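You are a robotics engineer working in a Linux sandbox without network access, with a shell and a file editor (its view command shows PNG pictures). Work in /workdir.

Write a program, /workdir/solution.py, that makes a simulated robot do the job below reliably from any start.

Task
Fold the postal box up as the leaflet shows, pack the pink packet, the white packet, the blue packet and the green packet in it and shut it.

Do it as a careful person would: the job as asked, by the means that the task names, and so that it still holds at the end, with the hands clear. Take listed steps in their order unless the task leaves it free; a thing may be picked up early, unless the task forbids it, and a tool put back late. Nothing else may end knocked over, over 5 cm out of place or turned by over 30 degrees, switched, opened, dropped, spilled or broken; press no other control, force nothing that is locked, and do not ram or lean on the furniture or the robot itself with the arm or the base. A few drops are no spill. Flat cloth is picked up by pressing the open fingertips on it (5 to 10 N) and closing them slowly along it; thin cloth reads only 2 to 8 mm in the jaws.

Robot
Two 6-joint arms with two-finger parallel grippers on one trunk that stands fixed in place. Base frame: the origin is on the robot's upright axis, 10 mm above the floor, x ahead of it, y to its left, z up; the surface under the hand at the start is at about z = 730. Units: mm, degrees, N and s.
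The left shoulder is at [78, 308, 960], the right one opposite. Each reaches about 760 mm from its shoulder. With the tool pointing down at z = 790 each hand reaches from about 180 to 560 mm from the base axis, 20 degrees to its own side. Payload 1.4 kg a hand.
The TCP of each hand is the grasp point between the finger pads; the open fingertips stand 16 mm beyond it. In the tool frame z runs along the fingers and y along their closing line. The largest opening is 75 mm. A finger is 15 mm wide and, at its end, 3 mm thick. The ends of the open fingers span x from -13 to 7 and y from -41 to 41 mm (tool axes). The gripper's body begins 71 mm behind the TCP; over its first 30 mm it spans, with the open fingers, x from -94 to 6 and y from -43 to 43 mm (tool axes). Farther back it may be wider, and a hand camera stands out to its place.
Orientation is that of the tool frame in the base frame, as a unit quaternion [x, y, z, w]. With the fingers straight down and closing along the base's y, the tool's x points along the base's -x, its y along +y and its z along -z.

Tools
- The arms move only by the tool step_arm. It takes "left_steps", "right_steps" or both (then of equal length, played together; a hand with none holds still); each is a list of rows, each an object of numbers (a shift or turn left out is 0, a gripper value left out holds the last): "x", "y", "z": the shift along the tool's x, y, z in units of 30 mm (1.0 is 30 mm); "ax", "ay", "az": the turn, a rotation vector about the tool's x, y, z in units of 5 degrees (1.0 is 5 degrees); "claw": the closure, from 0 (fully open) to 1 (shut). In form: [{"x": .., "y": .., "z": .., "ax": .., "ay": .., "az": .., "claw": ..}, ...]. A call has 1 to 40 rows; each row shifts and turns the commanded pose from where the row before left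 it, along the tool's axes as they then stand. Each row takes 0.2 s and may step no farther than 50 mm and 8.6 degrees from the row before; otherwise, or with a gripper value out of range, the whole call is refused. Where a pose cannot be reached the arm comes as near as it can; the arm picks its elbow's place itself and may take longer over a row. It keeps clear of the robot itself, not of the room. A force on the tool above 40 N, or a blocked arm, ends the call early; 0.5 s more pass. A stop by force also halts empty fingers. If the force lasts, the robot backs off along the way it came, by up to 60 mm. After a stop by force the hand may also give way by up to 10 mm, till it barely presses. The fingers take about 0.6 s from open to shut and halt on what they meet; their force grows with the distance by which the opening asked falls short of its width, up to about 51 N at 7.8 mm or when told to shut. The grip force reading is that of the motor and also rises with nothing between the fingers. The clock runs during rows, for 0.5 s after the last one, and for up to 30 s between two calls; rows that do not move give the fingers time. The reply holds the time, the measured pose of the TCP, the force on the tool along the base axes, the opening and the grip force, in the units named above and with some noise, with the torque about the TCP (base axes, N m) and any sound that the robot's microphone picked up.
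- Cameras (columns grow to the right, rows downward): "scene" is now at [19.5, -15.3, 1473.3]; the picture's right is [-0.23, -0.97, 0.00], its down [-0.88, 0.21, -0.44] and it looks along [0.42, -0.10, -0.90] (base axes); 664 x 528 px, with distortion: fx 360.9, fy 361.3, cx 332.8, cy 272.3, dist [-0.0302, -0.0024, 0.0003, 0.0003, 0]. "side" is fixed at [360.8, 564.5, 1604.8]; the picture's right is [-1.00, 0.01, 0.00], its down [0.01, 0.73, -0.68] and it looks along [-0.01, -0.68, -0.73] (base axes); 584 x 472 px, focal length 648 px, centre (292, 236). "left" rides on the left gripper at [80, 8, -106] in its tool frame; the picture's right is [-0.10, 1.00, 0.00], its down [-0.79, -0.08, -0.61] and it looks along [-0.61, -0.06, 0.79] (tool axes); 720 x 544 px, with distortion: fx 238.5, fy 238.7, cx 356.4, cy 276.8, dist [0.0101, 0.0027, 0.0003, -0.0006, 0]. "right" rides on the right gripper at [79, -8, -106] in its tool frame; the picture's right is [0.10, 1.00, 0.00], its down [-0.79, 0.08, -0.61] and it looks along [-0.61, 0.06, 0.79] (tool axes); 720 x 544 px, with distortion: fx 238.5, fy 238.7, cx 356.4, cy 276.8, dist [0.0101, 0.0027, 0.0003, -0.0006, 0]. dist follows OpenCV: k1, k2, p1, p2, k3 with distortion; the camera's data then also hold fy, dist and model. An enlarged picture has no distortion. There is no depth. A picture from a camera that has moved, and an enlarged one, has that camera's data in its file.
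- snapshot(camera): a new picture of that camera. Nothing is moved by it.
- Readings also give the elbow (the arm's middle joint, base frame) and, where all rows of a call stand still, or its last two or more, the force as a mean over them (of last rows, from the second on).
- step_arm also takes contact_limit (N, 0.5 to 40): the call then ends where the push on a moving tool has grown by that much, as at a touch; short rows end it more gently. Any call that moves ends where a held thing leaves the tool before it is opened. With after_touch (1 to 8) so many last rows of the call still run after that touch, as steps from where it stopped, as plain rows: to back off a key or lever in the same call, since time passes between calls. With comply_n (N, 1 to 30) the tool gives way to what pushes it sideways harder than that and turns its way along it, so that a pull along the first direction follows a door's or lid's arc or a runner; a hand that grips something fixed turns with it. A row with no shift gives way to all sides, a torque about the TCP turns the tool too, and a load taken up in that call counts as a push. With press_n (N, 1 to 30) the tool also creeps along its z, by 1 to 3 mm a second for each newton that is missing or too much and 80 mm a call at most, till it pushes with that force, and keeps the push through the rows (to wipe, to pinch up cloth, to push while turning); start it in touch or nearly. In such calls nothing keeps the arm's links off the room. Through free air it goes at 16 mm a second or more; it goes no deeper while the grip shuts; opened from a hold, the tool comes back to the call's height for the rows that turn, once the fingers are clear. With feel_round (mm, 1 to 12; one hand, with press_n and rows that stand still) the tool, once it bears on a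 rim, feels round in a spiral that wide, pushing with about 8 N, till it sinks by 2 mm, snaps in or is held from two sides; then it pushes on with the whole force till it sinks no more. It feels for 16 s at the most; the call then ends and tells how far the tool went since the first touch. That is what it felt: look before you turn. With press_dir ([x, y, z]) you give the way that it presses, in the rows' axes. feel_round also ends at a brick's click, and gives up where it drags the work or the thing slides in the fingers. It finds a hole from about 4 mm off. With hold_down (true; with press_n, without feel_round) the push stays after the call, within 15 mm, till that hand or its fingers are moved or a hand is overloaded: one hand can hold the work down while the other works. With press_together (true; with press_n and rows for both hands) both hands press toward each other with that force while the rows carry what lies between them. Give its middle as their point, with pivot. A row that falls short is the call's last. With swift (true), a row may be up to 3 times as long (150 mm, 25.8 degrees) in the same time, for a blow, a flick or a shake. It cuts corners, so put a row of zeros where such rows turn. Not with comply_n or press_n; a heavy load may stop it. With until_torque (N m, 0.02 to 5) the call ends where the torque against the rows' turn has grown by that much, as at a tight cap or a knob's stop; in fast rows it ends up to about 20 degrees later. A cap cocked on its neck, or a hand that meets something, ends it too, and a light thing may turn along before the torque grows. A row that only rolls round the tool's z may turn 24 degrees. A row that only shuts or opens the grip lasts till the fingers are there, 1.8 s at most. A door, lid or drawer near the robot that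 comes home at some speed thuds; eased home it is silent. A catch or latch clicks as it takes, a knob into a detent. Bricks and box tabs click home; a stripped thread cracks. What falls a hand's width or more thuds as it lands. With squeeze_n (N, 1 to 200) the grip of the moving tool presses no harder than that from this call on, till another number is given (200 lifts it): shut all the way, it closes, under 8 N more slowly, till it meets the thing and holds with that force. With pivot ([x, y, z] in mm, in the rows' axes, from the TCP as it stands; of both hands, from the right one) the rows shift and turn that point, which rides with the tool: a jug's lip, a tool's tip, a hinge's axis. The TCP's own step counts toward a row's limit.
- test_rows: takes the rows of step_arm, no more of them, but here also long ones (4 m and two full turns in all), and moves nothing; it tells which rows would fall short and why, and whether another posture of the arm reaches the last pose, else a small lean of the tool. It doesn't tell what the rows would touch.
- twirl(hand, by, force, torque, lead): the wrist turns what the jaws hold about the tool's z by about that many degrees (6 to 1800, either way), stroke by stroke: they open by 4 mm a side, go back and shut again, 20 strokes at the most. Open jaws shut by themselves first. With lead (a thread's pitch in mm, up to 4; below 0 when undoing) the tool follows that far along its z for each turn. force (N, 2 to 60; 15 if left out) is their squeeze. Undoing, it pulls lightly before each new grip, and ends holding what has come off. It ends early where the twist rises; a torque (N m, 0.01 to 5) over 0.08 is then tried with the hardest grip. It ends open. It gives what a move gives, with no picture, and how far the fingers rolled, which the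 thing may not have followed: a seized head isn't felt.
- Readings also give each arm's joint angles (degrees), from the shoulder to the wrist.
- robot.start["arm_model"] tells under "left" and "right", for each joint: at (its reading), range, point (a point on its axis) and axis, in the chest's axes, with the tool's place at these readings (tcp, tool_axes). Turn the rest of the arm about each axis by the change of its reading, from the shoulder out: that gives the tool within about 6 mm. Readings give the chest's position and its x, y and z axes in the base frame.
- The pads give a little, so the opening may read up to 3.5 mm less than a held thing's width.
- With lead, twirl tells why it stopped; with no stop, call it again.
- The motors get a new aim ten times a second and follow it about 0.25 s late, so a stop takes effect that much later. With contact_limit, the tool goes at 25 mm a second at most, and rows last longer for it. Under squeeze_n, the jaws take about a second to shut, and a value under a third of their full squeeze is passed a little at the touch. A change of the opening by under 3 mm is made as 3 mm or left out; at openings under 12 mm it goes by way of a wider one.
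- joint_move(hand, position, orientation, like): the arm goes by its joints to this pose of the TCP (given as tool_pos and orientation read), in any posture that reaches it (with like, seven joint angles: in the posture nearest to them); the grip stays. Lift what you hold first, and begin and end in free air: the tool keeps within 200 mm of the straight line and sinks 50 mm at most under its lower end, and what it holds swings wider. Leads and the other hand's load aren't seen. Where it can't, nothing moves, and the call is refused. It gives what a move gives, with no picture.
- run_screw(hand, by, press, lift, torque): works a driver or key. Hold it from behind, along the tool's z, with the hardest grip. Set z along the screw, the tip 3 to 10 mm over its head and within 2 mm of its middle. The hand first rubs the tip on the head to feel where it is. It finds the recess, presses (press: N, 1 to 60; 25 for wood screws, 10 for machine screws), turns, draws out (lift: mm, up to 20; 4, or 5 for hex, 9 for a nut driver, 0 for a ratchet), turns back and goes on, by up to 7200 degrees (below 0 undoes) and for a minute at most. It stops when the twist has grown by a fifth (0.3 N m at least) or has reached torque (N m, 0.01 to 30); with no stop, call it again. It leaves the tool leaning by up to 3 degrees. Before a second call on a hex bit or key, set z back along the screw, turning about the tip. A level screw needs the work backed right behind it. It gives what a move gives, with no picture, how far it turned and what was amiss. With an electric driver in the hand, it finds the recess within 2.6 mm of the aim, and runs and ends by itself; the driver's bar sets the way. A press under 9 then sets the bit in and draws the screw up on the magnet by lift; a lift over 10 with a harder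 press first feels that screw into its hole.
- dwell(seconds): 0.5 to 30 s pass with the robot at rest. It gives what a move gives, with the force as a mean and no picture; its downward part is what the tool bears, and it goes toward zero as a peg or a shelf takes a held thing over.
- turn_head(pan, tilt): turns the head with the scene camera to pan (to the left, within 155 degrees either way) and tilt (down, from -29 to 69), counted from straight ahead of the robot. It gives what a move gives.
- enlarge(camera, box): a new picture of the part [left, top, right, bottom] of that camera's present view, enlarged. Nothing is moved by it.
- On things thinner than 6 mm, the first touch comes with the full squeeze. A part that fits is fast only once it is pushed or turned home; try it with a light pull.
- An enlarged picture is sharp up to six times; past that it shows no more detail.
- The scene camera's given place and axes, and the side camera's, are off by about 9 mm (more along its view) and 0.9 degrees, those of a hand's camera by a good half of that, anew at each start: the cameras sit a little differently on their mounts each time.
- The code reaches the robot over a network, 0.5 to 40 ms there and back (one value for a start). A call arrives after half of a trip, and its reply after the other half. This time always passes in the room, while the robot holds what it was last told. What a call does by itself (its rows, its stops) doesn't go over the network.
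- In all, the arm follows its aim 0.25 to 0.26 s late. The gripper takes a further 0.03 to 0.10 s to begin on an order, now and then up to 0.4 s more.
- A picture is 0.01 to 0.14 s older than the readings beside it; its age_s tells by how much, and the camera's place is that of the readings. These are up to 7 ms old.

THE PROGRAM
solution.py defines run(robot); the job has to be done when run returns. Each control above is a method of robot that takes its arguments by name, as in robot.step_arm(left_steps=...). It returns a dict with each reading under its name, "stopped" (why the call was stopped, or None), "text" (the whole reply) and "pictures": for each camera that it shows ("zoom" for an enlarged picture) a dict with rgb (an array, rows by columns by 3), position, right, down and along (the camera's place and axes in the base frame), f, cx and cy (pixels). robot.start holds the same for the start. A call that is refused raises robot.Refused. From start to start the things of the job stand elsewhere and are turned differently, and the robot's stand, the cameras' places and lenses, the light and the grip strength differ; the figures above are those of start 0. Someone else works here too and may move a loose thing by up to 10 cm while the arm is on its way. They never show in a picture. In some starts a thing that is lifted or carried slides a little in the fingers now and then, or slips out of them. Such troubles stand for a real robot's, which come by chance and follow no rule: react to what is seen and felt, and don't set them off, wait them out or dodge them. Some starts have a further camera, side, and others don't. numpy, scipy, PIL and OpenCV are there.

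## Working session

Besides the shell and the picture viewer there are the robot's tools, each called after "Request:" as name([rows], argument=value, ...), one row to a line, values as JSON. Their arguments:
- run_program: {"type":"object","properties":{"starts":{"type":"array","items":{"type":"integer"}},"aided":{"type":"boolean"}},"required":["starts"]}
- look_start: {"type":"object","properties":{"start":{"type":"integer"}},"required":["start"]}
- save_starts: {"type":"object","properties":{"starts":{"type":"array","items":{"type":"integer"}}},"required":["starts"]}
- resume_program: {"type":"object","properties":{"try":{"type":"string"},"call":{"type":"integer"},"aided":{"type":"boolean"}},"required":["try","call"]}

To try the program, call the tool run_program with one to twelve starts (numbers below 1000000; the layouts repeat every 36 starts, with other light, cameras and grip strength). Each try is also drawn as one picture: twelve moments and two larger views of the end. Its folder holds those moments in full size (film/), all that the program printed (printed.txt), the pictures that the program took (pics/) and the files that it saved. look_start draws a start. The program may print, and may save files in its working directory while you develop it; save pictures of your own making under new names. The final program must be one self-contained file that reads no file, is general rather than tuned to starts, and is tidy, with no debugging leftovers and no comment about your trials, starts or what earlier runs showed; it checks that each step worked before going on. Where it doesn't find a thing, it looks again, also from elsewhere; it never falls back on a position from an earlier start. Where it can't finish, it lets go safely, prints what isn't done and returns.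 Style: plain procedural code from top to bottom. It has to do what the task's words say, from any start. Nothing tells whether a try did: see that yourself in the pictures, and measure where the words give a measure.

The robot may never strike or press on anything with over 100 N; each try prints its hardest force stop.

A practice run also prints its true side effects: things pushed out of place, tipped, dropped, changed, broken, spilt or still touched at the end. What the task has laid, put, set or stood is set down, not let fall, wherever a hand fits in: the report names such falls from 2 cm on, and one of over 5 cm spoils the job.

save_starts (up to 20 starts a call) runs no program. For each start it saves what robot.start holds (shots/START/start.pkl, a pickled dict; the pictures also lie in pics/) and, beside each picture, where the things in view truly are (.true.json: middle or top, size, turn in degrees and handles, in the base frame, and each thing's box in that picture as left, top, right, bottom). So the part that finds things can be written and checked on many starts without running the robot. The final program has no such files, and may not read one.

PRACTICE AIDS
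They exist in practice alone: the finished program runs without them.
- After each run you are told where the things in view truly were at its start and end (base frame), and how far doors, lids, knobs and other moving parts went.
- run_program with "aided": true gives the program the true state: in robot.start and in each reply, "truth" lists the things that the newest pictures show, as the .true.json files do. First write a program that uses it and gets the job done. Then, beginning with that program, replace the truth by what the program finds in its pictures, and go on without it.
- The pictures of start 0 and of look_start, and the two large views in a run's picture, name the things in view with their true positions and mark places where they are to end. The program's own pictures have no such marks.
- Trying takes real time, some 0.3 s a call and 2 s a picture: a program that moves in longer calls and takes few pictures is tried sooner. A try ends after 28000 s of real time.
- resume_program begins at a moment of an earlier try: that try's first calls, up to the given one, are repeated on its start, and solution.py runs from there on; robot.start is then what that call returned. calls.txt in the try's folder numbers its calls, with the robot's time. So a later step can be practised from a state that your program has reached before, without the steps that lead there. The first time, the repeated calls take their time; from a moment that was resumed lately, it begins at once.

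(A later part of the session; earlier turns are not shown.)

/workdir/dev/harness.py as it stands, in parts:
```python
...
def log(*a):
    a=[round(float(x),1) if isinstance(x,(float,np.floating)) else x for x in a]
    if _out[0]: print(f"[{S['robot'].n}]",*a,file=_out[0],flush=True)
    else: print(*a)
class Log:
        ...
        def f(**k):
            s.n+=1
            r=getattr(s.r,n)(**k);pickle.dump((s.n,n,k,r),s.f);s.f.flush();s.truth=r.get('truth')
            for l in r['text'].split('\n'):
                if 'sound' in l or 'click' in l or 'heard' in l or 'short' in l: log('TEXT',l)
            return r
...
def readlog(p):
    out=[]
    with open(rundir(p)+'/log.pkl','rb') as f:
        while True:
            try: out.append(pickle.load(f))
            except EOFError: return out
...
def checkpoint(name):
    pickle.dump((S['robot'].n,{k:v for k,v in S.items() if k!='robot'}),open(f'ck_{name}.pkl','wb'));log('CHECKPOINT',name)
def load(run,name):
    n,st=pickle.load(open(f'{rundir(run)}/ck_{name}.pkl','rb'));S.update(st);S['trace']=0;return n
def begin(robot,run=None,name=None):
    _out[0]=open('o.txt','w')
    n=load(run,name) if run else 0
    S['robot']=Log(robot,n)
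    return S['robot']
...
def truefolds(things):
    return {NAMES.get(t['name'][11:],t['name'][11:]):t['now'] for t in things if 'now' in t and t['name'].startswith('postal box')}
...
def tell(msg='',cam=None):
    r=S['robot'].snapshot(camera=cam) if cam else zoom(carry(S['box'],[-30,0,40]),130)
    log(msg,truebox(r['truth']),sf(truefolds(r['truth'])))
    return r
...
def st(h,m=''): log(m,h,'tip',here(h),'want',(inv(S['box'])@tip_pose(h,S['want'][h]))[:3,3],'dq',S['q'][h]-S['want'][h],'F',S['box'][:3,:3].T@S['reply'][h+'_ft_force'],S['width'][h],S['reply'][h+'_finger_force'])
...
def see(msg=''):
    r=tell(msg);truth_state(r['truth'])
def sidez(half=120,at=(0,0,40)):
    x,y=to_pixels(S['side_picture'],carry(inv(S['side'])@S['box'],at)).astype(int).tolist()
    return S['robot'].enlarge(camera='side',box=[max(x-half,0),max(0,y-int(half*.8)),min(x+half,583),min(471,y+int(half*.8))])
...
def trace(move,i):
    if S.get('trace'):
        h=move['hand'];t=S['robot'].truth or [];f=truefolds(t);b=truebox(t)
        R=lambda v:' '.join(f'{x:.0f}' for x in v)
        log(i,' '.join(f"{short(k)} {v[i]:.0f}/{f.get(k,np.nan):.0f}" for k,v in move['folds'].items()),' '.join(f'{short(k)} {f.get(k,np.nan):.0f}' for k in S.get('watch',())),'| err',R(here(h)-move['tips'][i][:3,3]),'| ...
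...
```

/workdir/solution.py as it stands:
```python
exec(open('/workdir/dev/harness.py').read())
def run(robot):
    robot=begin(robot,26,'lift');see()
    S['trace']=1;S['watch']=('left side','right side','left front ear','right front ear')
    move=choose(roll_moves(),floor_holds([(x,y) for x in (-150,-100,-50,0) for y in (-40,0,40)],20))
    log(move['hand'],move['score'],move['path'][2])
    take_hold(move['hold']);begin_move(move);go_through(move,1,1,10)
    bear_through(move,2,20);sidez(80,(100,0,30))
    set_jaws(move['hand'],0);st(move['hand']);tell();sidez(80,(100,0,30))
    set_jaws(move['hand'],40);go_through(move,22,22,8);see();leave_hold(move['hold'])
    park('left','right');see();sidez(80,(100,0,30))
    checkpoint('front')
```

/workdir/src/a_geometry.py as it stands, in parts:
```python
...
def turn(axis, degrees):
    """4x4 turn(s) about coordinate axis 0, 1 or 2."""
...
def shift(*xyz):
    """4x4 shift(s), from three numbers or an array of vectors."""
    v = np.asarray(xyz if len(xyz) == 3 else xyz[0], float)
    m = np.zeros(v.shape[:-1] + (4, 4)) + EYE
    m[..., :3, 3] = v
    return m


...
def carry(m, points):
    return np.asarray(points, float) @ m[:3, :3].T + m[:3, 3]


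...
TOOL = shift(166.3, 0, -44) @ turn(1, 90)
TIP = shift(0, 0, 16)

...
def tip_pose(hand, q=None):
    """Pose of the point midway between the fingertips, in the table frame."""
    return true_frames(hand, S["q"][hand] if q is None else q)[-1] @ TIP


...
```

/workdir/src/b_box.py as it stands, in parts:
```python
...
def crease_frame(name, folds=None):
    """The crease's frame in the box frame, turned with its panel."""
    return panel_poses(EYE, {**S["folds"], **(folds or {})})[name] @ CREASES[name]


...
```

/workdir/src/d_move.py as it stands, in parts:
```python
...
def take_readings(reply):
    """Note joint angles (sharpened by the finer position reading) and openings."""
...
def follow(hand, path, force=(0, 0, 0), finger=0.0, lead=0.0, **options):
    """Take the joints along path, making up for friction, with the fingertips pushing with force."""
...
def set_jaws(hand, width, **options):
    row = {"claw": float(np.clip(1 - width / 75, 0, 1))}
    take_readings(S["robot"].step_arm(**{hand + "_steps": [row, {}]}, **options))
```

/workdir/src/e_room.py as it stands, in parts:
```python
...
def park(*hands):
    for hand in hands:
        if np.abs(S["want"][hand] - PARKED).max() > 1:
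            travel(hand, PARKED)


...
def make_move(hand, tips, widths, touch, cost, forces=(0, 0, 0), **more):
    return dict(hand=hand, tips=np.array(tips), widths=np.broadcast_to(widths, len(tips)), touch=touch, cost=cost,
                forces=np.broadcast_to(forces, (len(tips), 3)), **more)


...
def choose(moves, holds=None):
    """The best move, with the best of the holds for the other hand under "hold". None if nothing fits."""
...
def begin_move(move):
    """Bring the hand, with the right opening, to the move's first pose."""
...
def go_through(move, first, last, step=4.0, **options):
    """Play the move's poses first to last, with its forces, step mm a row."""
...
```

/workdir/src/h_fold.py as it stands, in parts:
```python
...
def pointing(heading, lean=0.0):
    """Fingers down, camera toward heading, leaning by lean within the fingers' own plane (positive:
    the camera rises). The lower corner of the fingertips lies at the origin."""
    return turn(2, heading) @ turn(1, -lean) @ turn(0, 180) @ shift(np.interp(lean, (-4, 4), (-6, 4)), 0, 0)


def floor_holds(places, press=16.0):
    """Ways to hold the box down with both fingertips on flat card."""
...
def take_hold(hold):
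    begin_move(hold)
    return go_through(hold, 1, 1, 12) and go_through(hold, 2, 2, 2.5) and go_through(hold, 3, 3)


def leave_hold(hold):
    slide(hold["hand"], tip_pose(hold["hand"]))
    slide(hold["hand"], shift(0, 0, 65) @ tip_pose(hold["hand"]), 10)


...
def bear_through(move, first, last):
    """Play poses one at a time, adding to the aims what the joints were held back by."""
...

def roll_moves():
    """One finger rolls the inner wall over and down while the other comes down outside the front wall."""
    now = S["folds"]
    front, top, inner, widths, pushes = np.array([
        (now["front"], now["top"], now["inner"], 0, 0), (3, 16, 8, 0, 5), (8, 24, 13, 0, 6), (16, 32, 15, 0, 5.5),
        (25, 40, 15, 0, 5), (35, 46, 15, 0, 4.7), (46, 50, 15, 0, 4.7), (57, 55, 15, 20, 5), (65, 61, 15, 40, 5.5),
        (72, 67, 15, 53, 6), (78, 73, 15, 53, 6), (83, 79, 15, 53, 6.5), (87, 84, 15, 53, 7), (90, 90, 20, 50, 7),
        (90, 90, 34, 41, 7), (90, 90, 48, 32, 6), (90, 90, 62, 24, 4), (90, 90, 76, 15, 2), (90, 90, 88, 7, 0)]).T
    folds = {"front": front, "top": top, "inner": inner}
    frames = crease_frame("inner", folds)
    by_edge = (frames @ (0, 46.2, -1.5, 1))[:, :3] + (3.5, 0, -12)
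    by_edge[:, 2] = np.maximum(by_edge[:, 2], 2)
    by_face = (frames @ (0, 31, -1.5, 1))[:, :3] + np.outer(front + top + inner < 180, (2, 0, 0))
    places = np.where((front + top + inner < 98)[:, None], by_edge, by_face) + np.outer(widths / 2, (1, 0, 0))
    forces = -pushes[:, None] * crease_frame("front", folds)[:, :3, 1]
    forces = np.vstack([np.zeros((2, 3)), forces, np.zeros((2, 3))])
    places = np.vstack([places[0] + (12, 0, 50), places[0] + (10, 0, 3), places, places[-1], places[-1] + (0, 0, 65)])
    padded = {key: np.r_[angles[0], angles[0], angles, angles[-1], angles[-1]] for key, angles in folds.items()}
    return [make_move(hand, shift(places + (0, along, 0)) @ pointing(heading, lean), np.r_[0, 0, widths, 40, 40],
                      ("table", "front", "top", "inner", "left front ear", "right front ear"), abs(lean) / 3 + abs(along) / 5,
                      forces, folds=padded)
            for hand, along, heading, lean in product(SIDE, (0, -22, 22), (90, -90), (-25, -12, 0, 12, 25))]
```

View /workdir/dev/a.png

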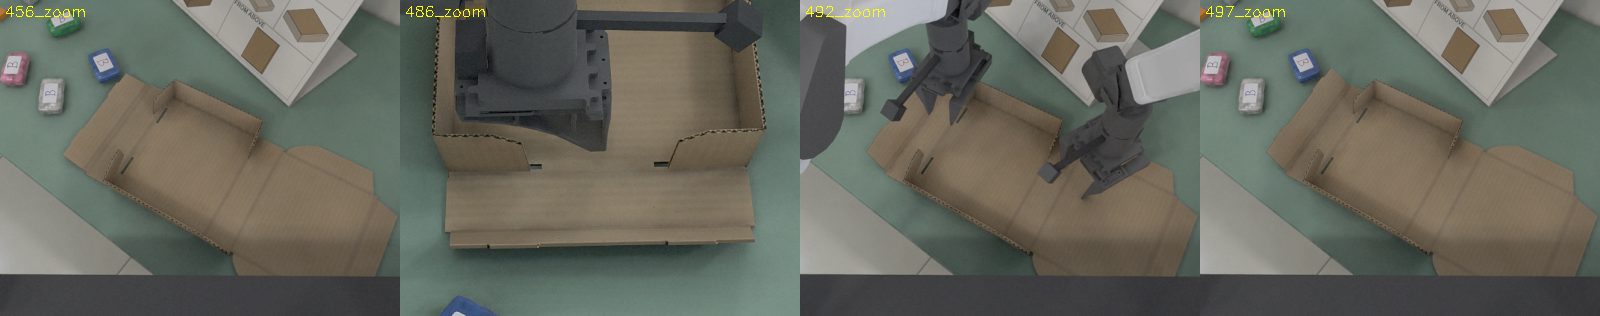

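```bash
cd /workdir; sed -i 's/for x in (-150,-100,-50,0) for y/for x in (-55,-30,0) for y/' solution.py
```

```text
(no output)
```

Request:
resume_program(try="026_start25", call=399, aided=true)

```text
start 25: the program ran to its end; ended at 717 s after 42 calls; force stops 0; side effects: none; picture: runs/028_start25/film.png
truly, at the start (base frame, mm): postal box middle [399.0, -1.0, 736.0], turned 151.0 degrees; packet middle [579.0, 335.0, 748.0], turned -2.0 degrees; postal box inside top [398.0, -2.0, 738.0], turned 151.0 degrees; packet middle [517.0, 255.0, 744.0], turned 3.0 degrees; packet middle [587.0, 162.0, 745.0], turned -153.0 degrees; packet middle [694.0, 255.0, 749.0], turned -61.0 degrees; postal box back wall middle [344.0, -103.0, 736.0], turned to -0.0 degrees (shut 90.0, open 0.0); postal box right back ear middle [229.0, -40.0, 736.0], turned to 0.0 degrees (shut 90.0, open 0.0); postal box lid middle [291.0, -200.0, 736.0], turned to 0.0 degrees (shut 90.0, open 0.0); postal box right side middle [284.0, 61.0, 736.0], turned to 0.0 degrees (shut 90.0, open 0.0); postal box right lid wing middle [183.0, -145.0, 736.0], turned to 0.0 degrees (shut 90.0, open 0.0); postal box left back ear middle [459.0, -164.0, 736.0], turned to 0.0 degrees (shut 90.0, open 0.0); postal box left side middle [514.0, -63.0, 736.0], turned to 0.0 degrees (shut 90.0, open 0.0); postal box right front ear middle [340.0, 165.0, 736.0], turned to -0.0 degrees (shut 90.0, open 0.0); postal box left lid wing middle [395.0, -260.0, 736.0], turned to 0.0 degrees (shut 90.0, open 0.0); postal box front wall middle [454.0, 101.0, 736.0], turned to -0.0 degrees (shut 90.0, open 0.0)
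truly, at the end (base frame, mm): postal box middle [384.0, -2.0, 736.0], turned 151.0 degrees; packet middle [579.0, 335.0, 748.0], turned -2.0 degrees; postal box inside top [384.0, -3.0, 738.0], turned 151.0 degrees; packet middle [517.0, 255.0, 744.0], turned 3.0 degrees; packet middle [587.0, 162.0, 745.0], turned -153.0 degrees; packet middle [694.0, 255.0, 749.0], turned -61.0 degrees; plywood divider middle [93.0, -647.0, 793.0], turned -127.0 degrees; plywood divider middle [71.0, -677.0, 793.0], turned -127.0 degrees; postal box lid flap middle [221.0, -291.0, 736.0], turned to 0.0 degrees (shut 90.0, open 0.0); plywood divider middle [48.0, -708.0, 793.0], turned -127.0 degrees; postal box left lid wing middle [377.0, -261.0, 736.0], turned to 0.1 degrees (shut 90.0, open 0.0); plywood divider middle [25.0, -738.0, 793.0], turned -127.0 degrees; divider holder middle [48.0, -708.0, 747.0], turned -127.0 degrees; postal box lid middle [273.0, -199.0, 736.0], turned to 0.0 degrees (shut 90.0, open 0.0); plywood divider middle [3.0, -769.0, 793.0], turned -127.0 degrees
truly, parts that move: postal box back wall turns from 90 (shut) to 0 (open) degrees: -0 at the start, -0 to -0 on the way, -0 at the end; postal box right back ear turns from 90 (shut) to 0 (open) degrees: 0 at the start, -3.5 to 0 on the way, -3.5 at the end; postal box lid turns from 90 (shut) to 0 (open) degrees: 0 at the start, 0 to 0 on the way, 0 at the end; postal box right side turns from 90 (shut) to 0 (open) degrees: 0 at the start, 0 to 91.9 on the way, 79.2 at the end; postal box right lid wing turns from 90 (shut) to 0 (open) degrees: 0 at the start, 0 to 0 on the way, 0 at the end; postal box left back ear turns from 90 (shut) to 0 (open) degrees: 0 at the start, 0 to 84.1 on the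 way, 84 at the end; postal box left side turns from 90 (shut) to 0 (open) degrees: 0 at the start, 0 to 91.3 on the way, 81 at the end; postal box right front ear turns from 90 (shut) to 0 (open) degrees: -0 at the start, -0 to 118.3 on the way, 81.3 at the end
```

```bash
cd /workdir; dev/o; python3 dev/mont.py last zoom 1,2,5,6 4 400
```

```text
/workdir/runs/028_start25
[400]  ([385.0, 0.0, 736.0], 61.0, 0) 
[400] left 40.1 [ 17.6  62.9  61.2  58.4  88.9 -12.1]
[407] 2 front -0/-0 top 9/9 inner 2/2 LS 81 RS 79 LFE 82 RFE 81 | err -1 1 0 | F -0 0 -3 | box 0 0 0 0
[409] 3 front 3/1 top 16/13 inner 8/5 LS 81 RS 79 LFE 82 RFE 81 | err -0 1 -4 | F -5 -1 4 | box 0 0 0 0
[410] 4 front 8/9 top 24/22 inner 13/12 LS 81 RS 79 LFE 82 RFE 81 | err -2 2 3 | F -5 -0 1 | box 0 0 0 0
[411] 5 front 16/13 top 32/27 inner 15/15 LS 81 RS 79 LFE 82 RFE 81 | err 3 1 -2 | F -5 -1 2 | box 0 0 0 0
[412] 6 front 25/16 top 40/50 inner 15/17 LS 81 RS 79 LFE 82 RFE 81 | err -2 1 -3 | F -5 -1 1 | box 0 0 0 0
[413] 7 front 35/20 top 46/63 inner 15/17 LS 81 RS 79 LFE 82 RFE 81 | err -1 3 -7 | F -4 -1 1 | box 0 0 0 0
[414] 8 front 46/33 top 50/65 inner 15/14 LS 81 RS 79 LFE 82 RFE 81 | err 1 -0 0 | F -3 -2 2 | box 0 0 0 0
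[415] 9 front 57/43 top 55/70 inner 15/14 LS 81 RS 79 LFE 82 RFE 81 | err 0 -0 -0 | F -3 -1 -1 | box 0 0 0 0
[417] 10 front 65/51 top 61/72 inner 15/14 LS 81 RS 79 LFE 82 RFE 81 | err 2 0 1 | F -3 -1 -4 | box 0 0 0 0
[418] 11 front 72/59 top 67/82 inner 15/14 LS 81 RS 80 LFE 84 RFE 86 | err -2 1 -3 | F -2 -0 -5 | box 0 0 0 0
[419] 12 front 78/62 top 73/82 inner 15/14 LS 81 RS 80 LFE 87 RFE 90 | err 3 0 2 | F -1 -1 -4 | box 0 0 0 0
[420] 13 front 83/72 top 79/82 inner 15/14 LS 82 RS 81 LFE 101 RFE 104 | err -2 1 3 | F -1 -1 -8 | box 0 0 0 0
[421] 14 front 87/83 top 84/82 inner 15/14 LS 86 RS 86 LFE 115 RFE 118 | err -5 1 1 | F 0 -1 -9 | box 0 0 0 0
[422] 15 front 90/82 top 90/89 inner 20/14 LS 91 RS 92 LFE 114 RFE 117 | err -1 0 4 | F 1 -1 -9 | box 0 0 0 0
[423] 16 front 90/82 top 90/88 inner 34/16 LS 91 RS 92 LFE 111 RFE 117 | err -0 1 11 | F 1 -1 -14 | box 0 0 0 0
[424] 17 front 90/83 top 90/89 inner 48/14 LS 91 RS 92 LFE 107 RFE 114 | err 2 0 18 | F 1 -2 -19 | box 0 0 0 0
[425] 18 front 90/84 top 90/89 inner 62/14 LS 91 RS 92 LFE 106 RFE 114 | err 2 0 22 | F 0 -3 -24 | box 0 0 0 0
[426] 19 front 90/83 top 90/93 inner 76/10 LS 91 RS 92 LFE 101 RFE 111 | err 3 0 26 | F -1 -3 -29 | box 0 0 0 0
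[427] 20 front 90/84 top 90/94 inner 88/6 LS 90 RS 91 LFE 99 RFE 109 | err 2 -0 28 | F -1 -5 -31 | box 0 0 0 0
[428] 20 front 90/83 top 90/95 inner 88/6 LS 90 RS 91 LFE 98 RFE 108 | err 3 -0 27 | F -1 -5 -32 | box 0 0 0 0
[430]  left tip [89.5 -1.3 45.9] want [85.7 -0.9 18.6] dq [-0.1 -3.5 -0.   2.6  1.  -0. ] F [ 2.5  2.4 31.3] 0.0 40.1
[431]  ([385.0, 0.0, 736.0], 61.0, 0) front 83 top 97 inner 2 RS 91 RFE 105 RBE -4 LS 90 LFE 96 LBE 84
[435]  ([385.0, 0.0, 736.0], 61.0, 0) front 69 top 65 inner 5 RS 79 RFE 84 RBE -4 LS 81 LFE 85 LBE 84
[440]  ([384.0, -2.0, 736.0], 61.0, 0) 
[441] CHECKPOINT front
/workdir/runs/028_start25 4
```

View /workdir/dev/a.png

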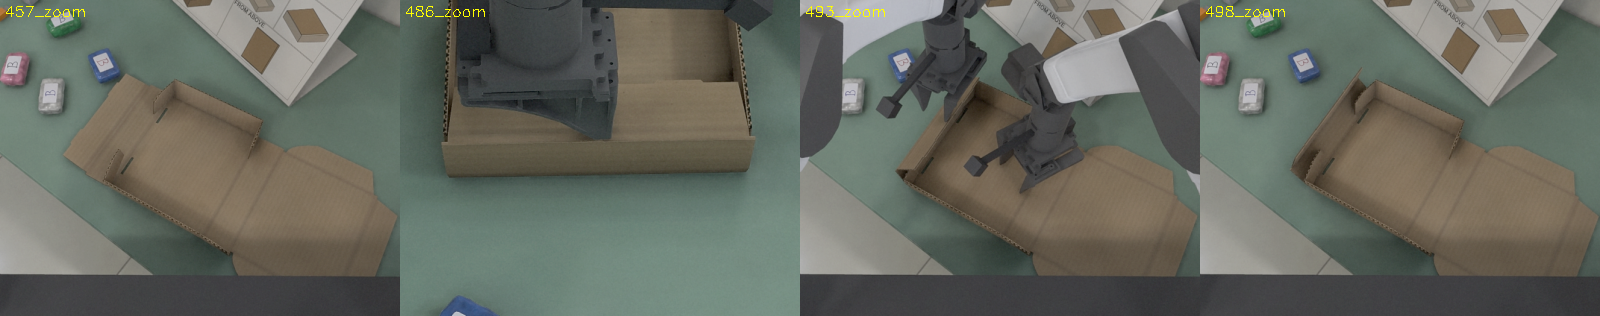

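```bash
cd /workdir; python3 - <<'E'
p='src/h_fold.py';s=open(p).read()
s=s[:s.index('def roll_moves')]+'''# Rolling the front over: front wall, top, inner wall (degrees), opening, tilt of the hand, push (N).
ROLL = np.array([(3, 16, 8, 0, 0, 5), (8, 24, 13, 0, 0, 5.5), (14, 34, 15, 0, 0, 5.5), (20, 44, 15, 0, 0, 5),
                 (29, 50, 15, 0, 3, 4), (40, 54, 15, 0, 7, 3.5), (51, 58, 14, 20, 11, 4), (61, 63, 14, 40, 15, 4.5),
                 (70, 68, 14, 55, 16, 5), (77, 74, 14, 55, 16, 5.5), (83, 78, 14, 55, 16, 6), (87, 80, 14, 50, 16, 6.5)])


def roll_moves():
    """One finger rolls the inner wall over and down while the other comes down outside the front wall."""
    now = [S["folds"][name] for name in ("front", "top", "inner")]
    rows = np.vstack([now + [0, 0, 0], ROLL[ROLL[:, :3].sum(1) > min(sum(now) + 6, 170)]])
    rows[0, 3:5] = rows[1, 3:5]
    rows[:, :3] = np.maximum(rows[:, :3], now)
    folds = dict(zip(("front", "top", "inner"), rows.T))
    frames = crease_frame("inner", folds)
    by_edge = np.maximum((frames @ (0, 46.2, -1.5, 1))[:, :3] + (3.5, 0, -15), (0, 0, 2))
    by_face = (frames @ (0, 29, -1.5, 1))[:, :3] + (2, 0, 0)
    spots = np.where(rows[:, :3].sum(1, keepdims=True) < 98, by_edge, by_face)
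    forces = -rows[:, 5:] * crease_frame("front", folds)[:, :3, 1]
    spots = np.vstack([spots[0] + (12, 0, 50), spots[0] + (10, 0, 3), spots,
                       [(47, 0, 49), (47, 0, 31), (62, 0, 24), (82, 0, 18), (72, 0, 18), (72, 0, 95)]])
    widths = np.r_[rows[0, 3], rows[0, 3], rows[:, 3], 45, 45, 29, 8, 32, 32]
    tilts = np.r_[rows[0, 4], rows[0, 4], rows[:, 4], 16, 10, 5, 0, 0, 0]
    forces = np.vstack([np.zeros((2, 3)), forces, [(-2, 0, -7), (-2, 0, -6), (-2, 0, -3), (-1, 0, 0)], np.zeros((2, 3))])
    folds = {key: np.r_[angles[0], angles[0], angles, [90] * 6] for key, angles in folds.items()}
    folds["inner"][-6:-3] = 5, 28, 50
    spans = shift(spots) @ turn(1, tilts) @ shift(np.outer(widths / 2, (1, 0, 0)))
    return [make_move(hand, shift(0, along, 0) @ spans @ pointing(heading, lean), widths,
                      ("table", "front", "top", "inner", "left front ear", "right front ear"),
                      abs(lean) / 3 + abs(along) / 5, forces, folds=folds)
            for hand, along, heading, lean in product(SIDE, (0, -22, 22), (90, -90), (-25, -12, 0, 12, 25))]


def roll_front(move):
    hand, level = move["hand"], len(move["tips"]) - 6
    begin_move(move)
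    if go_through(move, 1, 1, 10) and bear_through(move, 2, level):
        for press in (8, 10, 12, 14, 7, 12, 14, 16, 7, 14, 18):
            follow(hand, [S["want"][hand]], S["box"][:3, :3] @ (-3, 0, -press))
            take_readings(S["robot"].dwell(seconds=2))
            trace(move, level)
            if tip_pose(hand)[2, 3] < move["tips"][level][2, 3] - 8:
                for i in (1, 2, 3):
                    go_through(move, level + i, level + i)
                    trace(move, level + i)
                set_jaws(hand, 0)
                st(hand);tell()
                break
    set_jaws(hand, max(S["width"][hand], 32))
    go_through(move, level + 5, level + 5, 8)
'''
open(p,'w').write(s)
E
cat > solution.py <<'E'
exec(open('/workdir/dev/harness.py').read())
def run(robot):
    robot=begin(robot,26,'lift');see()
    S['trace']=1;S['watch']=('left side','right side','left front ear','right front ear')
    move=choose(roll_moves(),floor_holds([(x,y) for x in (-55,-30,0) for y in (-40,0,40)],20))
    log(move['hand'],move['score'],move['path'][2])
    take_hold(move['hold']);roll_front(move);see();leave_hold(move['hold'])
    park('left','right');see();sidez(80,(100,0,30))
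    checkpoint('front')
E
```

```text
(no output)
```

Request:
resume_program(try="026_start25", call=399, aided=true)

```text
start 25: the program ran to its end; ended at 746 s after 55 calls; force stops 0; side effects: none; picture: runs/029_start25/film.png
truly, at the start (base frame, mm): postal box middle [399.0, -1.0, 736.0], turned 151.0 degrees; packet middle [579.0, 335.0, 748.0], turned -2.0 degrees; postal box inside top [398.0, -2.0, 738.0], turned 151.0 degrees; packet middle [517.0, 255.0, 744.0], turned 3.0 degrees; packet middle [587.0, 162.0, 745.0], turned -153.0 degrees; packet middle [694.0, 255.0, 749.0], turned -61.0 degrees; postal box back wall middle [344.0, -103.0, 736.0], turned to -0.0 degrees (shut 90.0, open 0.0); postal box right back ear middle [229.0, -40.0, 736.0], turned to 0.0 degrees (shut 90.0, open 0.0); postal box lid middle [291.0, -200.0, 736.0], turned to 0.0 degrees (shut 90.0, open 0.0); postal box right side middle [284.0, 61.0, 736.0], turned to 0.0 degrees (shut 90.0, open 0.0); postal box right lid wing middle [183.0, -145.0, 736.0], turned to 0.0 degrees (shut 90.0, open 0.0); postal box left back ear middle [459.0, -164.0, 736.0], turned to 0.0 degrees (shut 90.0, open 0.0); postal box left side middle [514.0, -63.0, 736.0], turned to 0.0 degrees (shut 90.0, open 0.0); postal box right front ear middle [340.0, 165.0, 736.0], turned to -0.0 degrees (shut 90.0, open 0.0); postal box left lid wing middle [395.0, -260.0, 736.0], turned to 0.0 degrees (shut 90.0, open 0.0); postal box front wall middle [454.0, 101.0, 736.0], turned to -0.0 degrees (shut 90.0, open 0.0)
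truly, at the end (base frame, mm): postal box middle [385.0, 0.0, 736.0], turned 151.0 degrees; packet middle [579.0, 335.0, 748.0], turned -2.0 degrees; postal box inside top [384.0, -2.0, 738.0], turned 151.0 degrees; packet middle [517.0, 255.0, 744.0], turned 3.0 degrees; packet middle [587.0, 162.0, 745.0], turned -153.0 degrees; packet middle [694.0, 255.0, 749.0], turned -61.0 degrees; plywood divider middle [93.0, -647.0, 793.0], turned -127.0 degrees; plywood divider middle [71.0, -677.0, 793.0], turned -127.0 degrees; plywood divider middle [48.0, -708.0, 793.0], turned -127.0 degrees; postal box lid flap middle [222.0, -290.0, 736.0], turned to 0.0 degrees (shut 90.0, open 0.0); plywood divider middle [25.0, -738.0, 793.0], turned -127.0 degrees; postal box left lid wing middle [378.0, -259.0, 736.0], turned to 0.1 degrees (shut 90.0, open 0.0); divider holder middle [48.0, -708.0, 747.0], turned -127.0 degrees; plywood divider middle [3.0, -769.0, 793.0], turned -127.0 degrees; postal box lid middle [274.0, -197.0, 736.0], turned to -0.0 degrees (shut 90.0, open 0.0)
truly, parts that move: postal box back wall turns from 90 (shut) to 0 (open) degrees: -0 at the start, -0 to -0 on the way, 0 at the end; postal box right back ear turns from 90 (shut) to 0 (open) degrees: 0 at the start, -3.5 to 0 on the way, -3.4 at the end; postal box lid turns from 90 (shut) to 0 (open) degrees: 0 at the start, 0 to 0 on the way, -0 at the end; postal box right side turns from 90 (shut) to 0 (open) degrees: 0 at the start, 0 to 82.8 on the way, 79.2 at the end; postal box right lid wing turns from 90 (shut) to 0 (open) degrees: 0 at the start, 0 to 0 on the way, 0 at the end; postal box left back ear turns from 90 (shut) to 0 (open) degrees: 0 at the start, 0 to 84.1 on the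 way, 84 at the end; postal box left side turns from 90 (shut) to 0 (open) degrees: 0 at the start, 0 to 83.7 on the way, 81.1 at the end; postal box right front ear turns from 90 (shut) to 0 (open) degrees: -0 at the start, -0 to 108.3 on the way, 81.2 at the end
```

```bash
cd /workdir; dev/o; python3 dev/mont.py last zoom -4: 4 400
```

```text
/workdir/runs/029_start25
[400]  ([385.0, 0.0, 736.0], 61.0, 0) 
[400] left 42.4 [ 17.6  62.9  61.2  58.4  88.9 -12.1]
[407] 2 front -0/-0 top 9/9 inner 2/2 LS 81 RS 79 LFE 82 RFE 81 | err -1 2 -1 | F -0 -0 -2 | box 0 0 0 0
[409] 3 front 3/0 top 16/12 inner 8/5 LS 81 RS 79 LFE 82 RFE 81 | err 0 2 -4 | F -5 -1 4 | box 0 0 0 0
[410] 4 front 8/8 top 24/20 inner 13/11 LS 81 RS 79 LFE 82 RFE 81 | err 0 3 2 | F -5 -1 1 | box 0 0 0 0
[411] 5 front 14/11 top 34/30 inner 15/16 LS 81 RS 79 LFE 82 RFE 81 | err 2 2 2 | F -6 -2 1 | box 0 0 0 0
[412] 6 front 20/8 top 44/59 inner 15/17 LS 81 RS 79 LFE 82 RFE 81 | err -5 2 -2 | F -5 -1 -1 | box 0 0 0 0
[413] 7 front 29/16 top 50/64 inner 15/15 LS 81 RS 79 LFE 82 RFE 81 | err 1 2 -3 | F -4 -2 2 | box 0 0 0 0
[414] 8 front 40/21 top 54/67 inner 15/14 LS 81 RS 79 LFE 82 RFE 81 | err 6 -2 -1 | F -4 -2 2 | box 0 0 0 0
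[415] 9 front 51/35 top 58/74 inner 14/14 LS 81 RS 79 LFE 82 RFE 81 | err 0 -3 -0 | F -3 -1 -1 | box 0 0 0 0
[417] 10 front 61/44 top 63/77 inner 14/14 LS 81 RS 79 LFE 82 RFE 81 | err 1 -3 2 | F -3 -1 -2 | box 0 0 0 0
[418] 11 front 70/47 top 68/90 inner 14/14 LS 81 RS 79 LFE 82 RFE 84 | err -1 -2 -3 | F -3 -0 -4 | box 0 0 0 0
[419] 12 front 77/53 top 74/90 inner 14/14 LS 81 RS 80 LFE 90 RFE 93 | err 1 -2 1 | F -2 0 -7 | box 0 0 0 0
[420] 13 front 83/60 top 78/90 inner 14/14 LS 82 RS 81 LFE 100 RFE 103 | err 1 -2 2 | F -2 0 -8 | box 0 0 0 0
[421] 14 front 87/60 top 80/91 inner 14/14 LS 83 RS 82 LFE 100 RFE 103 | err 4 -2 5 | F -3 0 -10 | box 0 0 0 0
[422] 15 front 90/65 top 90/92 inner 5/12 LS 84 RS 83 LFE 105 RFE 108 | err 16 -2 7 | F -7 0 -14 | box 0 0 0 0
[423] 15 front 90/73 top 90/87 inner 5/8 LS 83 RS 82 LFE 101 RFE 105 | err 9 -2 9 | F -9 -1 -13 | box 0 0 0 0
[425] 15 front 90/73 top 90/87 inner 5/8 LS 83 RS 82 LFE 101 RFE 104 | err 10 -2 9 | F -6 -1 -13 | box 0 0 0 0
[427] 15 front 90/73 top 90/87 inner 5/8 LS 83 RS 82 LFE 101 RFE 104 | err 10 -2 9 | F -6 -1 -15 | box 0 0 0 0
[429] 15 front 90/73 top 90/87 inner 5/8 LS 83 RS 82 LFE 101 RFE 104 | err 10 -1 9 | F -6 -1 -17 | box 0 0 0 0
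[431] 15 front 90/73 top 90/87 inner 5/8 LS 83 RS 82 LFE 101 RFE 104 | err 11 -1 8 | F -6 -1 -19 | box 0 0 0 0
[433] 15 front 90/73 top 90/87 inner 5/8 LS 83 RS 82 LFE 101 RFE 104 | err 10 -2 9 | F -6 -1 -12 | box 0 0 0 0
[435] 15 front 90/73 top 90/87 inner 5/8 LS 83 RS 82 LFE 101 RFE 104 | err 10 -1 9 | F -6 -1 -17 | box 0 0 0 0
[437] 15 front 90/72 top 90/87 inner 5/8 LS 83 RS 82 LFE 101 RFE 104 | err 11 -1 8 | F -6 -1 -19 | box 0 0 0 0
[439] 15 front 90/72 top 90/87 inner 5/8 LS 84 RS 82 LFE 101 RFE 104 | err 11 -1 8 | F -6 -1 -21 | box 0 0 0 0
[441] 15 front 90/72 top 90/87 inner 5/8 LS 84 RS 82 LFE 100 RFE 104 | err 11 -2 9 | F -6 -1 -12 | box 0 0 0 0
[443] 15 front 90/72 top 90/87 inner 5/8 LS 84 RS 82 LFE 100 RFE 104 | err 11 -1 9 | F -6 -1 -19 | box 0 0 0 0
[445] 15 front 90/72 top 90/88 inner 5/9 LS 84 RS 83 LFE 100 RFE 103 | err 12 -1 8 | F -6 -1 -23 | box 0 0 0 0
[448]  ([385.0, 0.0, 736.0], 61.0, 0) front 41 top 51 inner 5 RS 79 RFE 81 RBE -3 LS 81 LFE 83 LBE 84
[453]  ([385.0, 0.0, 736.0], 61.0, 0) 
[454] CHECKPOINT front
/workdir/runs/029_start25 4
```

View /workdir/dev/a.png

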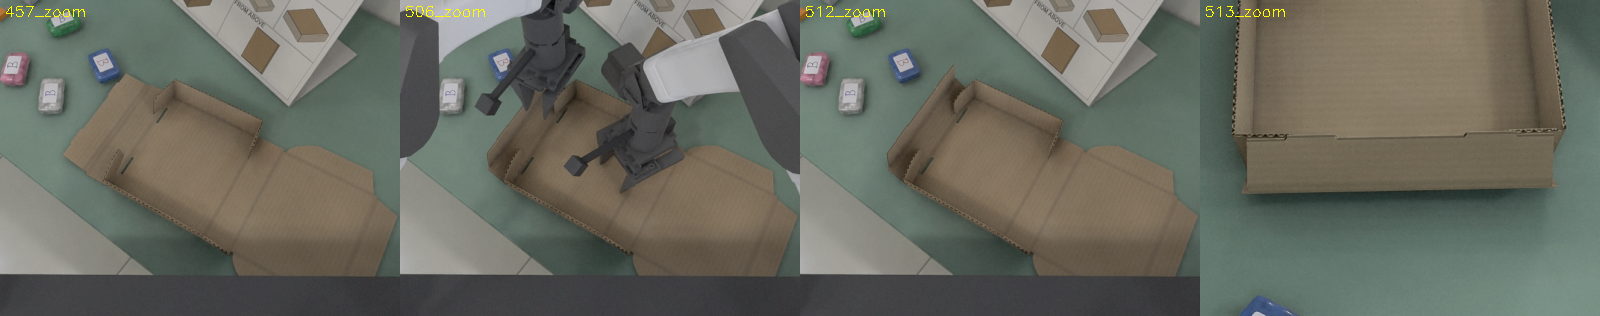

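```bash
cd /workdir; cat > dev/t.py <<'E'
exec(open('/workdir/dev/harness.py').read())
load(26,'lift')
for run,last in ((28,422),(29,423)):
    print(run)
    for n,name,k,r in readlog(run):
        if name=='step_arm' and 407<=n<=last and 'left_steps' in k:
            take_readings(r);f=truefolds(r['truth']);S['folds'].update(f)
            T=inv(S['box'])@tip_pose('left');w=S['width']['left']
            p=carry(T,[[0,w/2+2,0],[0,-w/2-2,0]]);p=p[np.argsort(p[:,0])]
            F=crease_frame('inner');e=carry(inv(T)@F,[0,46.2,-1.5])
            print(n,[round(f[k]) for k in ('front','top','inner')],'tip',p[0,[0,2]],'on panel',carry(inv(F),p[0])[1:],'edge on finger',np.array([abs(e[1])-w/2,e[2]]),'outer',p[1,[0,2]])
E
python3 dev/t.py
```

```text
28
407 [0, 9, 2] tip [192.6   2.1] on panel [45.3 -9.4] edge on finger [ 2.7 -7.9] outer [196.6   2.1]
409 [1, 13, 5] tip [188.9  10. ] on panel [42.5 -7.8] edge on finger [ 0.5 -7.1] outer [192.9  10. ]
410 [9, 22, 12] tip [178.3  34.8] on panel [40.  -5.6] edge on finger [ 0.2 -7.2] outer [182.3  34.8]
411 [13, 27, 15] tip [169.6  46.4] on panel [39.2 -4.4] edge on finger [ 0.3 -7.4] outer [173.6  46.5]
412 [16, 50, 17] tip [146.6  58.6] on panel [38.4 -1.1] edge on finger [ 0.5 -7.6] outer [150.6  58.7]
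413 [20, 63, 17] tip [129.4  63.1] on panel [38.9  0.8] edge on finger [ 1.1 -7.7] outer [133.4  63.1]
414 [33, 65, 14] tip [115.   72.5] on panel [41.6  0.5] edge on finger [ 1.9 -5. ] outer [119.   72.5]
415 [43, 70, 14] tip [97.9 73.5] on panel [41.9  0.1] edge on finger [ 3.4 -4.3] outer [121.7  73.5]
417 [51, 72, 14] tip [86.7 72.6] on panel [41.9  0.5] edge on finger [ 3.8 -4.4] outer [130.2  72.6]
418 [59, 82, 14] tip [72.2 63.9] on panel [42.4  0.9] edge on finger [ 4.5 -3.8] outer [128.6  63.5]
419 [62, 82, 14] tip [68.9 63. ] on panel [42.6  0.7] edge on finger [ 4.5 -3.4] outer [125.3  63.3]
420 [72, 82, 14] tip [58.5 57.5] on panel [42.2  1.2] edge on finger [ 5.4 -3.5] outer [115.  57.]
421 [83, 82, 14] tip [49.6 50.4] on panel [41.3  1.2] edge on finger [ 6.8 -2.7] outer [106.2  49.9]
422 [82, 89, 14] tip [52.3 44.9] on panel [39.4  1.3] edge on finger [ 9.1 -2.1] outer [106.   44.3]
29
407 [0, 9, 2] tip [192.6   0.8] on panel [ 45.2 -10.5] edge on finger [ 2.7 -9. ] outer [196.6   0.8]
409 [0, 12, 5] tip [189.4   7.4] on panel [42.5 -8.7] edge on finger [ 0.7 -8. ] outer [193.4   7.3]
410 [8, 20, 11] tip [180.5  30.3] on panel [39.7 -6.9] edge on finger [ 0.2 -8.3] outer [184.5  30.3]
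411 [11, 30, 16] tip [168.1  45.2] on panel [38.1 -4.8] edge on finger [ 0.4 -8.6] outer [172.1  45.3]
412 [8, 59, 17] tip [146.7  52. ] on panel [37.6 -1.1] edge on finger [ 0.6 -8.6] outer [150.7  52. ]
413 [16, 64, 15] tip [135.3  59.6] on panel [38.1  0.5] edge on finger [ 1.2 -8.3] outer [139.2  59.4]
414 [21, 67, 14] tip [126.4  66.2] on panel [41.7  0.7] edge on finger [ 1.4 -5. ] outer [130.3  65.8]
415 [35, 74, 14] tip [105.3  70.7] on panel [42.5  0.1] edge on finger [ 3.5 -3.8] outer [128.7  66.2]
417 [44, 77, 14] tip [92.2 71.7] on panel [43.9  0.2] edge on finger [ 3.1 -2.7] outer [134.4  60.6]
418 [47, 90, 14] tip [77.1 63.6] on panel [47.9  1.4] edge on finger [-0.3 -2.5] outer [133.1  47.2]
419 [53, 90, 14] tip [70.3 61.7] on panel [48.1  1.2] edge on finger [-0.2 -2.5] outer [126.5  45.5]
420 [60, 90, 14] tip [63.1 58.2] on panel [47.7  1.2] edge on finger [ 0.6 -2.7] outer [119.5  42.1]
421 [60, 91, 14] tip [62.7 57.9] on panel [48.5  1.2] edge on finger [-0.2 -2.8] outer [114.3  42.8]
422 [65, 92, 12] tip [60.7 55.7] on panel [45.8  1.1] edge on finger [ 2.4 -2.6] outer [108.7  44.6]
423 [73, 87, 8] tip [53.9 57.7] on panel [46.2  1.4] edge on finger [ 2.1 -2.9] outer [101.6  46.6]
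```

```bash
cd /workdir; sed -i 's/^TIP = shift(0, 0, 16)/TIP = shift(0, 0, 14)/' src/a_geometry.py; python3 - <<'E'
p='src/h_fold.py';s=open(p).read()
a=s.index('# Rolling the front over');b=s.index('def roll_moves')
s=s[:a]+'''# Rolling the front over: front wall, top, inner wall (degrees), opening, tilt of the hand, push (N),
# and how far the fingertip reaches past the inner wall's edge.
ROLL = np.array([(3, 16, 8, 0, 0, 5, 9), (6, 25, 13, 0, 0, 5.5, 9), (6, 37, 16, 0, 0, 5, 9), (3, 50, 16, 0, 0, 4.5, 10),
                 (0, 59, 15, 0, 2, 4, 16), (0, 63, 14, 0, 6, 4, 24), (0, 65, 13, 0, 14, 5, 26), (9, 66, 12, 0, 20, 6, 24),
                 (20, 66, 12, 12, 24, 7, 24), (31, 66, 12, 24, 25, 7, 24), (42, 66, 12, 36, 25, 7, 24),
                 (53, 66, 12, 48, 25, 7, 24), (63, 67, 12, 60, 25, 7, 24), (73, 69, 12, 60, 25, 7, 24),
                 (82, 72, 12, 60, 25, 7, 23), (88, 74, 12, 52, 25, 7, 17)])


'''+s[b:]
s=s.replace("now + [0, 0, 0], ROLL[ROLL[:, :3].sum(1) > min(sum(now) + 6, 170)]])\n    rows[0, 3:5] = rows[1, 3:5]","now + [0, 0, 0, 0], ROLL[ROLL[:, :3].sum(1) > min(sum(now) + 6, 170)]])\n    rows[0, [3, 4, 6]] = rows[1, [3, 4, 6]]")
a=s.index('    by_edge = np.maximum');b=s.index('    forces = -rows[:, 5:]')
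s=s[:a]+'''    slopes = np.radians(np.maximum(rows[:, :3].sum(1), 96 - rows[:, 4]))
    spots = (frames @ (0, 46.2, -1.5, 1))[:, :3] - rows[:, 6:] * np.c_[np.cos(slopes), 0 * slopes, np.sin(slopes)]
    spots = np.maximum(spots + (1, 0, 0), (0, 0, 1))
'''+s[b:]
s=s.replace("forces = -rows[:, 5:] *","forces = -rows[:, 5:6] *").replace("rows[:, 4], 16, 10, 5, 0, 0, 0]","rows[:, 4], 22, 12, 5, 0, 0, 0]").replace("[(47, 0, 49), (47, 0, 31)","[(49, 0, 50), (48, 0, 31)").replace("rows[:, 3], 45, 45, 29","rows[:, 3], 46, 45, 29")
open(p,'w').write(s)
E
```

```text
(no output)
```

Request:
resume_program(try="026_start25", call=399, aided=true)

```text
start 25: the program ran to its end; ended at 723 s after 44 calls; force stops 0; side effects: none; picture: runs/030_start25/film.png
truly, at the start (base frame, mm): postal box middle [399.0, -1.0, 736.0], turned 151.0 degrees; packet middle [579.0, 335.0, 748.0], turned -2.0 degrees; postal box inside top [398.0, -2.0, 738.0], turned 151.0 degrees; packet middle [517.0, 255.0, 744.0], turned 3.0 degrees; packet middle [587.0, 162.0, 745.0], turned -153.0 degrees; packet middle [694.0, 255.0, 749.0], turned -61.0 degrees; postal box back wall middle [344.0, -103.0, 736.0], turned to -0.0 degrees (shut 90.0, open 0.0); postal box right back ear middle [229.0, -40.0, 736.0], turned to 0.0 degrees (shut 90.0, open 0.0); postal box lid middle [291.0, -200.0, 736.0], turned to 0.0 degrees (shut 90.0, open 0.0); postal box right side middle [284.0, 61.0, 736.0], turned to 0.0 degrees (shut 90.0, open 0.0); postal box right lid wing middle [183.0, -145.0, 736.0], turned to 0.0 degrees (shut 90.0, open 0.0); postal box left back ear middle [459.0, -164.0, 736.0], turned to 0.0 degrees (shut 90.0, open 0.0); postal box left side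 middle [514.0, -63.0, 736.0], turned to 0.0 degrees (shut 90.0, open 0.0); postal box right front ear middle [340.0, 165.0, 736.0], turned to -0.0 degrees (shut 90.0, open 0.0); postal box left lid wing middle [395.0, -260.0, 736.0], turned to 0.0 degrees (shut 90.0, open 0.0); postal box front wall middle [454.0, 101.0, 736.0], turned to -0.0 degrees (shut 90.0, open 0.0)
truly, at the end (base frame, mm): postal box middle [386.0, 0.0, 736.0], turned 151.0 degrees; packet middle [579.0, 335.0, 748.0], turned -2.0 degrees; postal box inside top [385.0, -1.0, 738.0], turned 151.0 degrees; packet middle [517.0, 255.0, 744.0], turned 3.0 degrees; packet middle [587.0, 162.0, 745.0], turned -153.0 degrees; packet middle [694.0, 255.0, 749.0], turned -61.0 degrees; plywood divider middle [93.0, -647.0, 793.0], turned -127.0 degrees; plywood divider middle [71.0, -677.0, 793.0], turned -127.0 degrees; plywood divider middle [48.0, -708.0, 793.0], turned -127.0 degrees; postal box lid flap middle [222.0, -289.0, 736.0], turned to 0.0 degrees (shut 90.0, open 0.0); plywood divider middle [25.0, -738.0, 793.0], turned -127.0 degrees; divider holder middle [48.0, -708.0, 747.0], turned -127.0 degrees; postal box left lid wing middle [378.0, -259.0, 736.0], turned to 0.1 degrees (shut 90.0, open 0.0); plywood divider middle [3.0, -769.0, 793.0], turned -127.0 degrees; postal box lid middle [274.0, -197.0, 736.0], turned to -0.0 degrees (shut 90.0, open 0.0)
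truly, parts that move: postal box back wall turns from 90 (shut) to 0 (open) degrees: -0 at the start, -0 to -0 on the way, 0 at the end; postal box right back ear turns from 90 (shut) to 0 (open) degrees: 0 at the start, -3.5 to 0 on the way, -3.5 at the end; postal box lid turns from 90 (shut) to 0 (open) degrees: 0 at the start, 0 to 0 on the way, -0 at the end; postal box right side turns from 90 (shut) to 0 (open) degrees: 0 at the start, 0 to 79.2 on the way, 79.2 at the end; postal box right lid wing turns from 90 (shut) to 0 (open) degrees: 0 at the start, 0 to 0 on the way, 0 at the end; postal box left back ear turns from 90 (shut) to 0 (open) degrees: 0 at the start, 0 to 84.1 on the way, 84 at the end; postal box left side turns from 90 (shut) to 0 (open) degrees: 0 at the start, 0 to 81.1 on the way, 81 at the end; postal box right front ear turns from 90 (shut) to 0 (open) degrees: -0 at the start, -0 to 81.2 on the way, 81.2 at the end
```

```bash
cd /workdir; dev/o; python3 dev/mont.py last zoom -4: 4 400
```

```text
/workdir/runs/030_start25
[400]  ([385.0, 0.0, 736.0], 61.0, 0) 
[400] left 42.3 [ 17.8  63.1  61.4  58.   88.9 -11.9]
[407] 2 front -0/-0 top 9/9 inner 2/2 LS 81 RS 79 LFE 82 RFE 81 | err 2 1 -0 | F -1 -0 1 | box 0 0 0 0
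[409] 3 front 3/3 top 16/15 inner 8/7 LS 81 RS 79 LFE 82 RFE 81 | err -0 3 -2 | F -6 -1 3 | box 0 0 0 0
[410] 4 front 6/8 top 25/21 inner 13/11 LS 81 RS 79 LFE 82 RFE 81 | err 1 3 0 | F -6 -0 1 | box 0 0 0 0
[411] 5 front 6/11 top 37/28 inner 16/15 LS 81 RS 79 LFE 82 RFE 81 | err 1 2 1 | F -6 -1 2 | box 0 0 0 0
[412] 6 front 3/9 top 50/36 inner 16/17 LS 81 RS 79 LFE 82 RFE 81 | err 4 2 3 | F -6 -2 -1 | box 0 0 0 0
[413] 7 front -0/4 top 59/42 inner 15/17 LS 81 RS 79 LFE 82 RFE 81 | err 8 2 5 | F -7 -1 -6 | box 0 0 0 0
[414] 8 front -0/-0 top 63/56 inner 14/17 LS 81 RS 79 LFE 82 RFE 81 | err 3 1 12 | F -7 -3 -7 | box 0 0 0 0
[415] 9 front -0/-0 top 65/96 inner 13/13 LS 81 RS 79 LFE 82 RFE 81 | err -17 -1 -1 | F -6 -2 -3 | box 0 0 0 0
[416] 10 front 9/3 top 66/96 inner 12/12 LS 81 RS 79 LFE 82 RFE 81 | err -11 -1 -9 | F -5 -1 0 | box 0 0 0 0
[417] 11 front 20/8 top 66/93 inner 12/11 LS 81 RS 79 LFE 82 RFE 81 | err -4 -1 -11 | F -4 -1 2 | box 0 0 0 0
[418] 12 front 31/11 top 66/93 inner 12/11 LS 81 RS 79 LFE 82 RFE 81 | err 1 -2 -11 | F -3 -1 5 | box 0 0 0 0
[419] 13 front 42/11 top 66/98 inner 12/11 LS 81 RS 79 LFE 82 RFE 81 | err 3 -1 -6 | F -3 0 2 | box 0 0 0 0
[420] 14 front 53/2 top 66/74 inner 12/8 LS 81 RS 79 LFE 82 RFE 81 | err -3 2 -3 | F -2 -1 2 | box 0 0 0 0
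[421] 15 front 63/2 top 67/66 inner 12/6 LS 81 RS 79 LFE 82 RFE 81 | err 4 0 -4 | F -1 -1 0 | box 0 -1 0 0
[423] 16 front 73/2 top 69/74 inner 12/7 LS 81 RS 79 LFE 82 RFE 81 | err 9 -0 -0 | F -2 -1 -1 | box 0 -1 0 0
[424] 17 front 82/1 top 72/86 inner 12/9 LS 81 RS 79 LFE 82 RFE 81 | err 13 -1 -1 | F -3 -1 -2 | box 0 -1 0 0
[425] 18 front 88/8 top 74/116 inner 12/12 LS 81 RS 79 LFE 82 RFE 81 | err 12 -0 -3 | F -4 -1 -1 | box 0 -1 0 0
[426] 19 front 90/-0 top 90/65 inner 5/4 LS 81 RS 79 LFE 83 RFE 81 | err -24 0 3 | F -0 -1 2 | box 0 -1 0 0
[427] 19 front 90/-0 top 90/65 inner 5/4 LS 81 RS 79 LFE 83 RFE 81 | err -7 1 1 | F 1 -0 1 | box 0 -1 0 0
[429] 19 front 90/-0 top 90/65 inner 5/4 LS 81 RS 79 LFE 83 RFE 81 | err -5 -2 -11 | F -0 -0 -2 | box 0 -1 0 0
[430] 20 front 90/-0 top 90/65 inner 28/4 LS 81 RS 79 LFE 83 RFE 81 | err -7 4 -15 | F -1 0 -3 | box 0 -1 0 0
[431] 21 front 90/-0 top 90/65 inner 50/4 LS 81 RS 79 LFE 83 RFE 81 | err -10 3 -12 | F -0 -0 -1 | box 0 -1 0 0
[432] 22 front 90/-0 top 90/65 inner 90/4 LS 81 RS 79 LFE 83 RFE 81 | err -5 2 -6 | F -0 -0 -0 | box 0 -1 0 0
[433]  left tip [81.   0.9 11.7] want [86.  -0.9 18. ] dq [ 0.3  1.1 -0.5  0.2 -0.8  0.3] F [0.7 3.5 0.4] 0.0 39.7
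[434]  ([386.0, 0.0, 736.0], 61.0, 0) top 65 inner 4 RS 79 RFE 81 RBE -4 LS 81 LFE 83 LBE 84
[437]  ([386.0, 0.0, 736.0], 61.0, 0) top 65 inner 4 RS 79 RFE 81 RBE -4 LS 81 LFE 83 LBE 84
[442]  ([386.0, 0.0, 736.0], 61.0, 0) 
[443] CHECKPOINT front
/workdir/runs/030_start25 4
```

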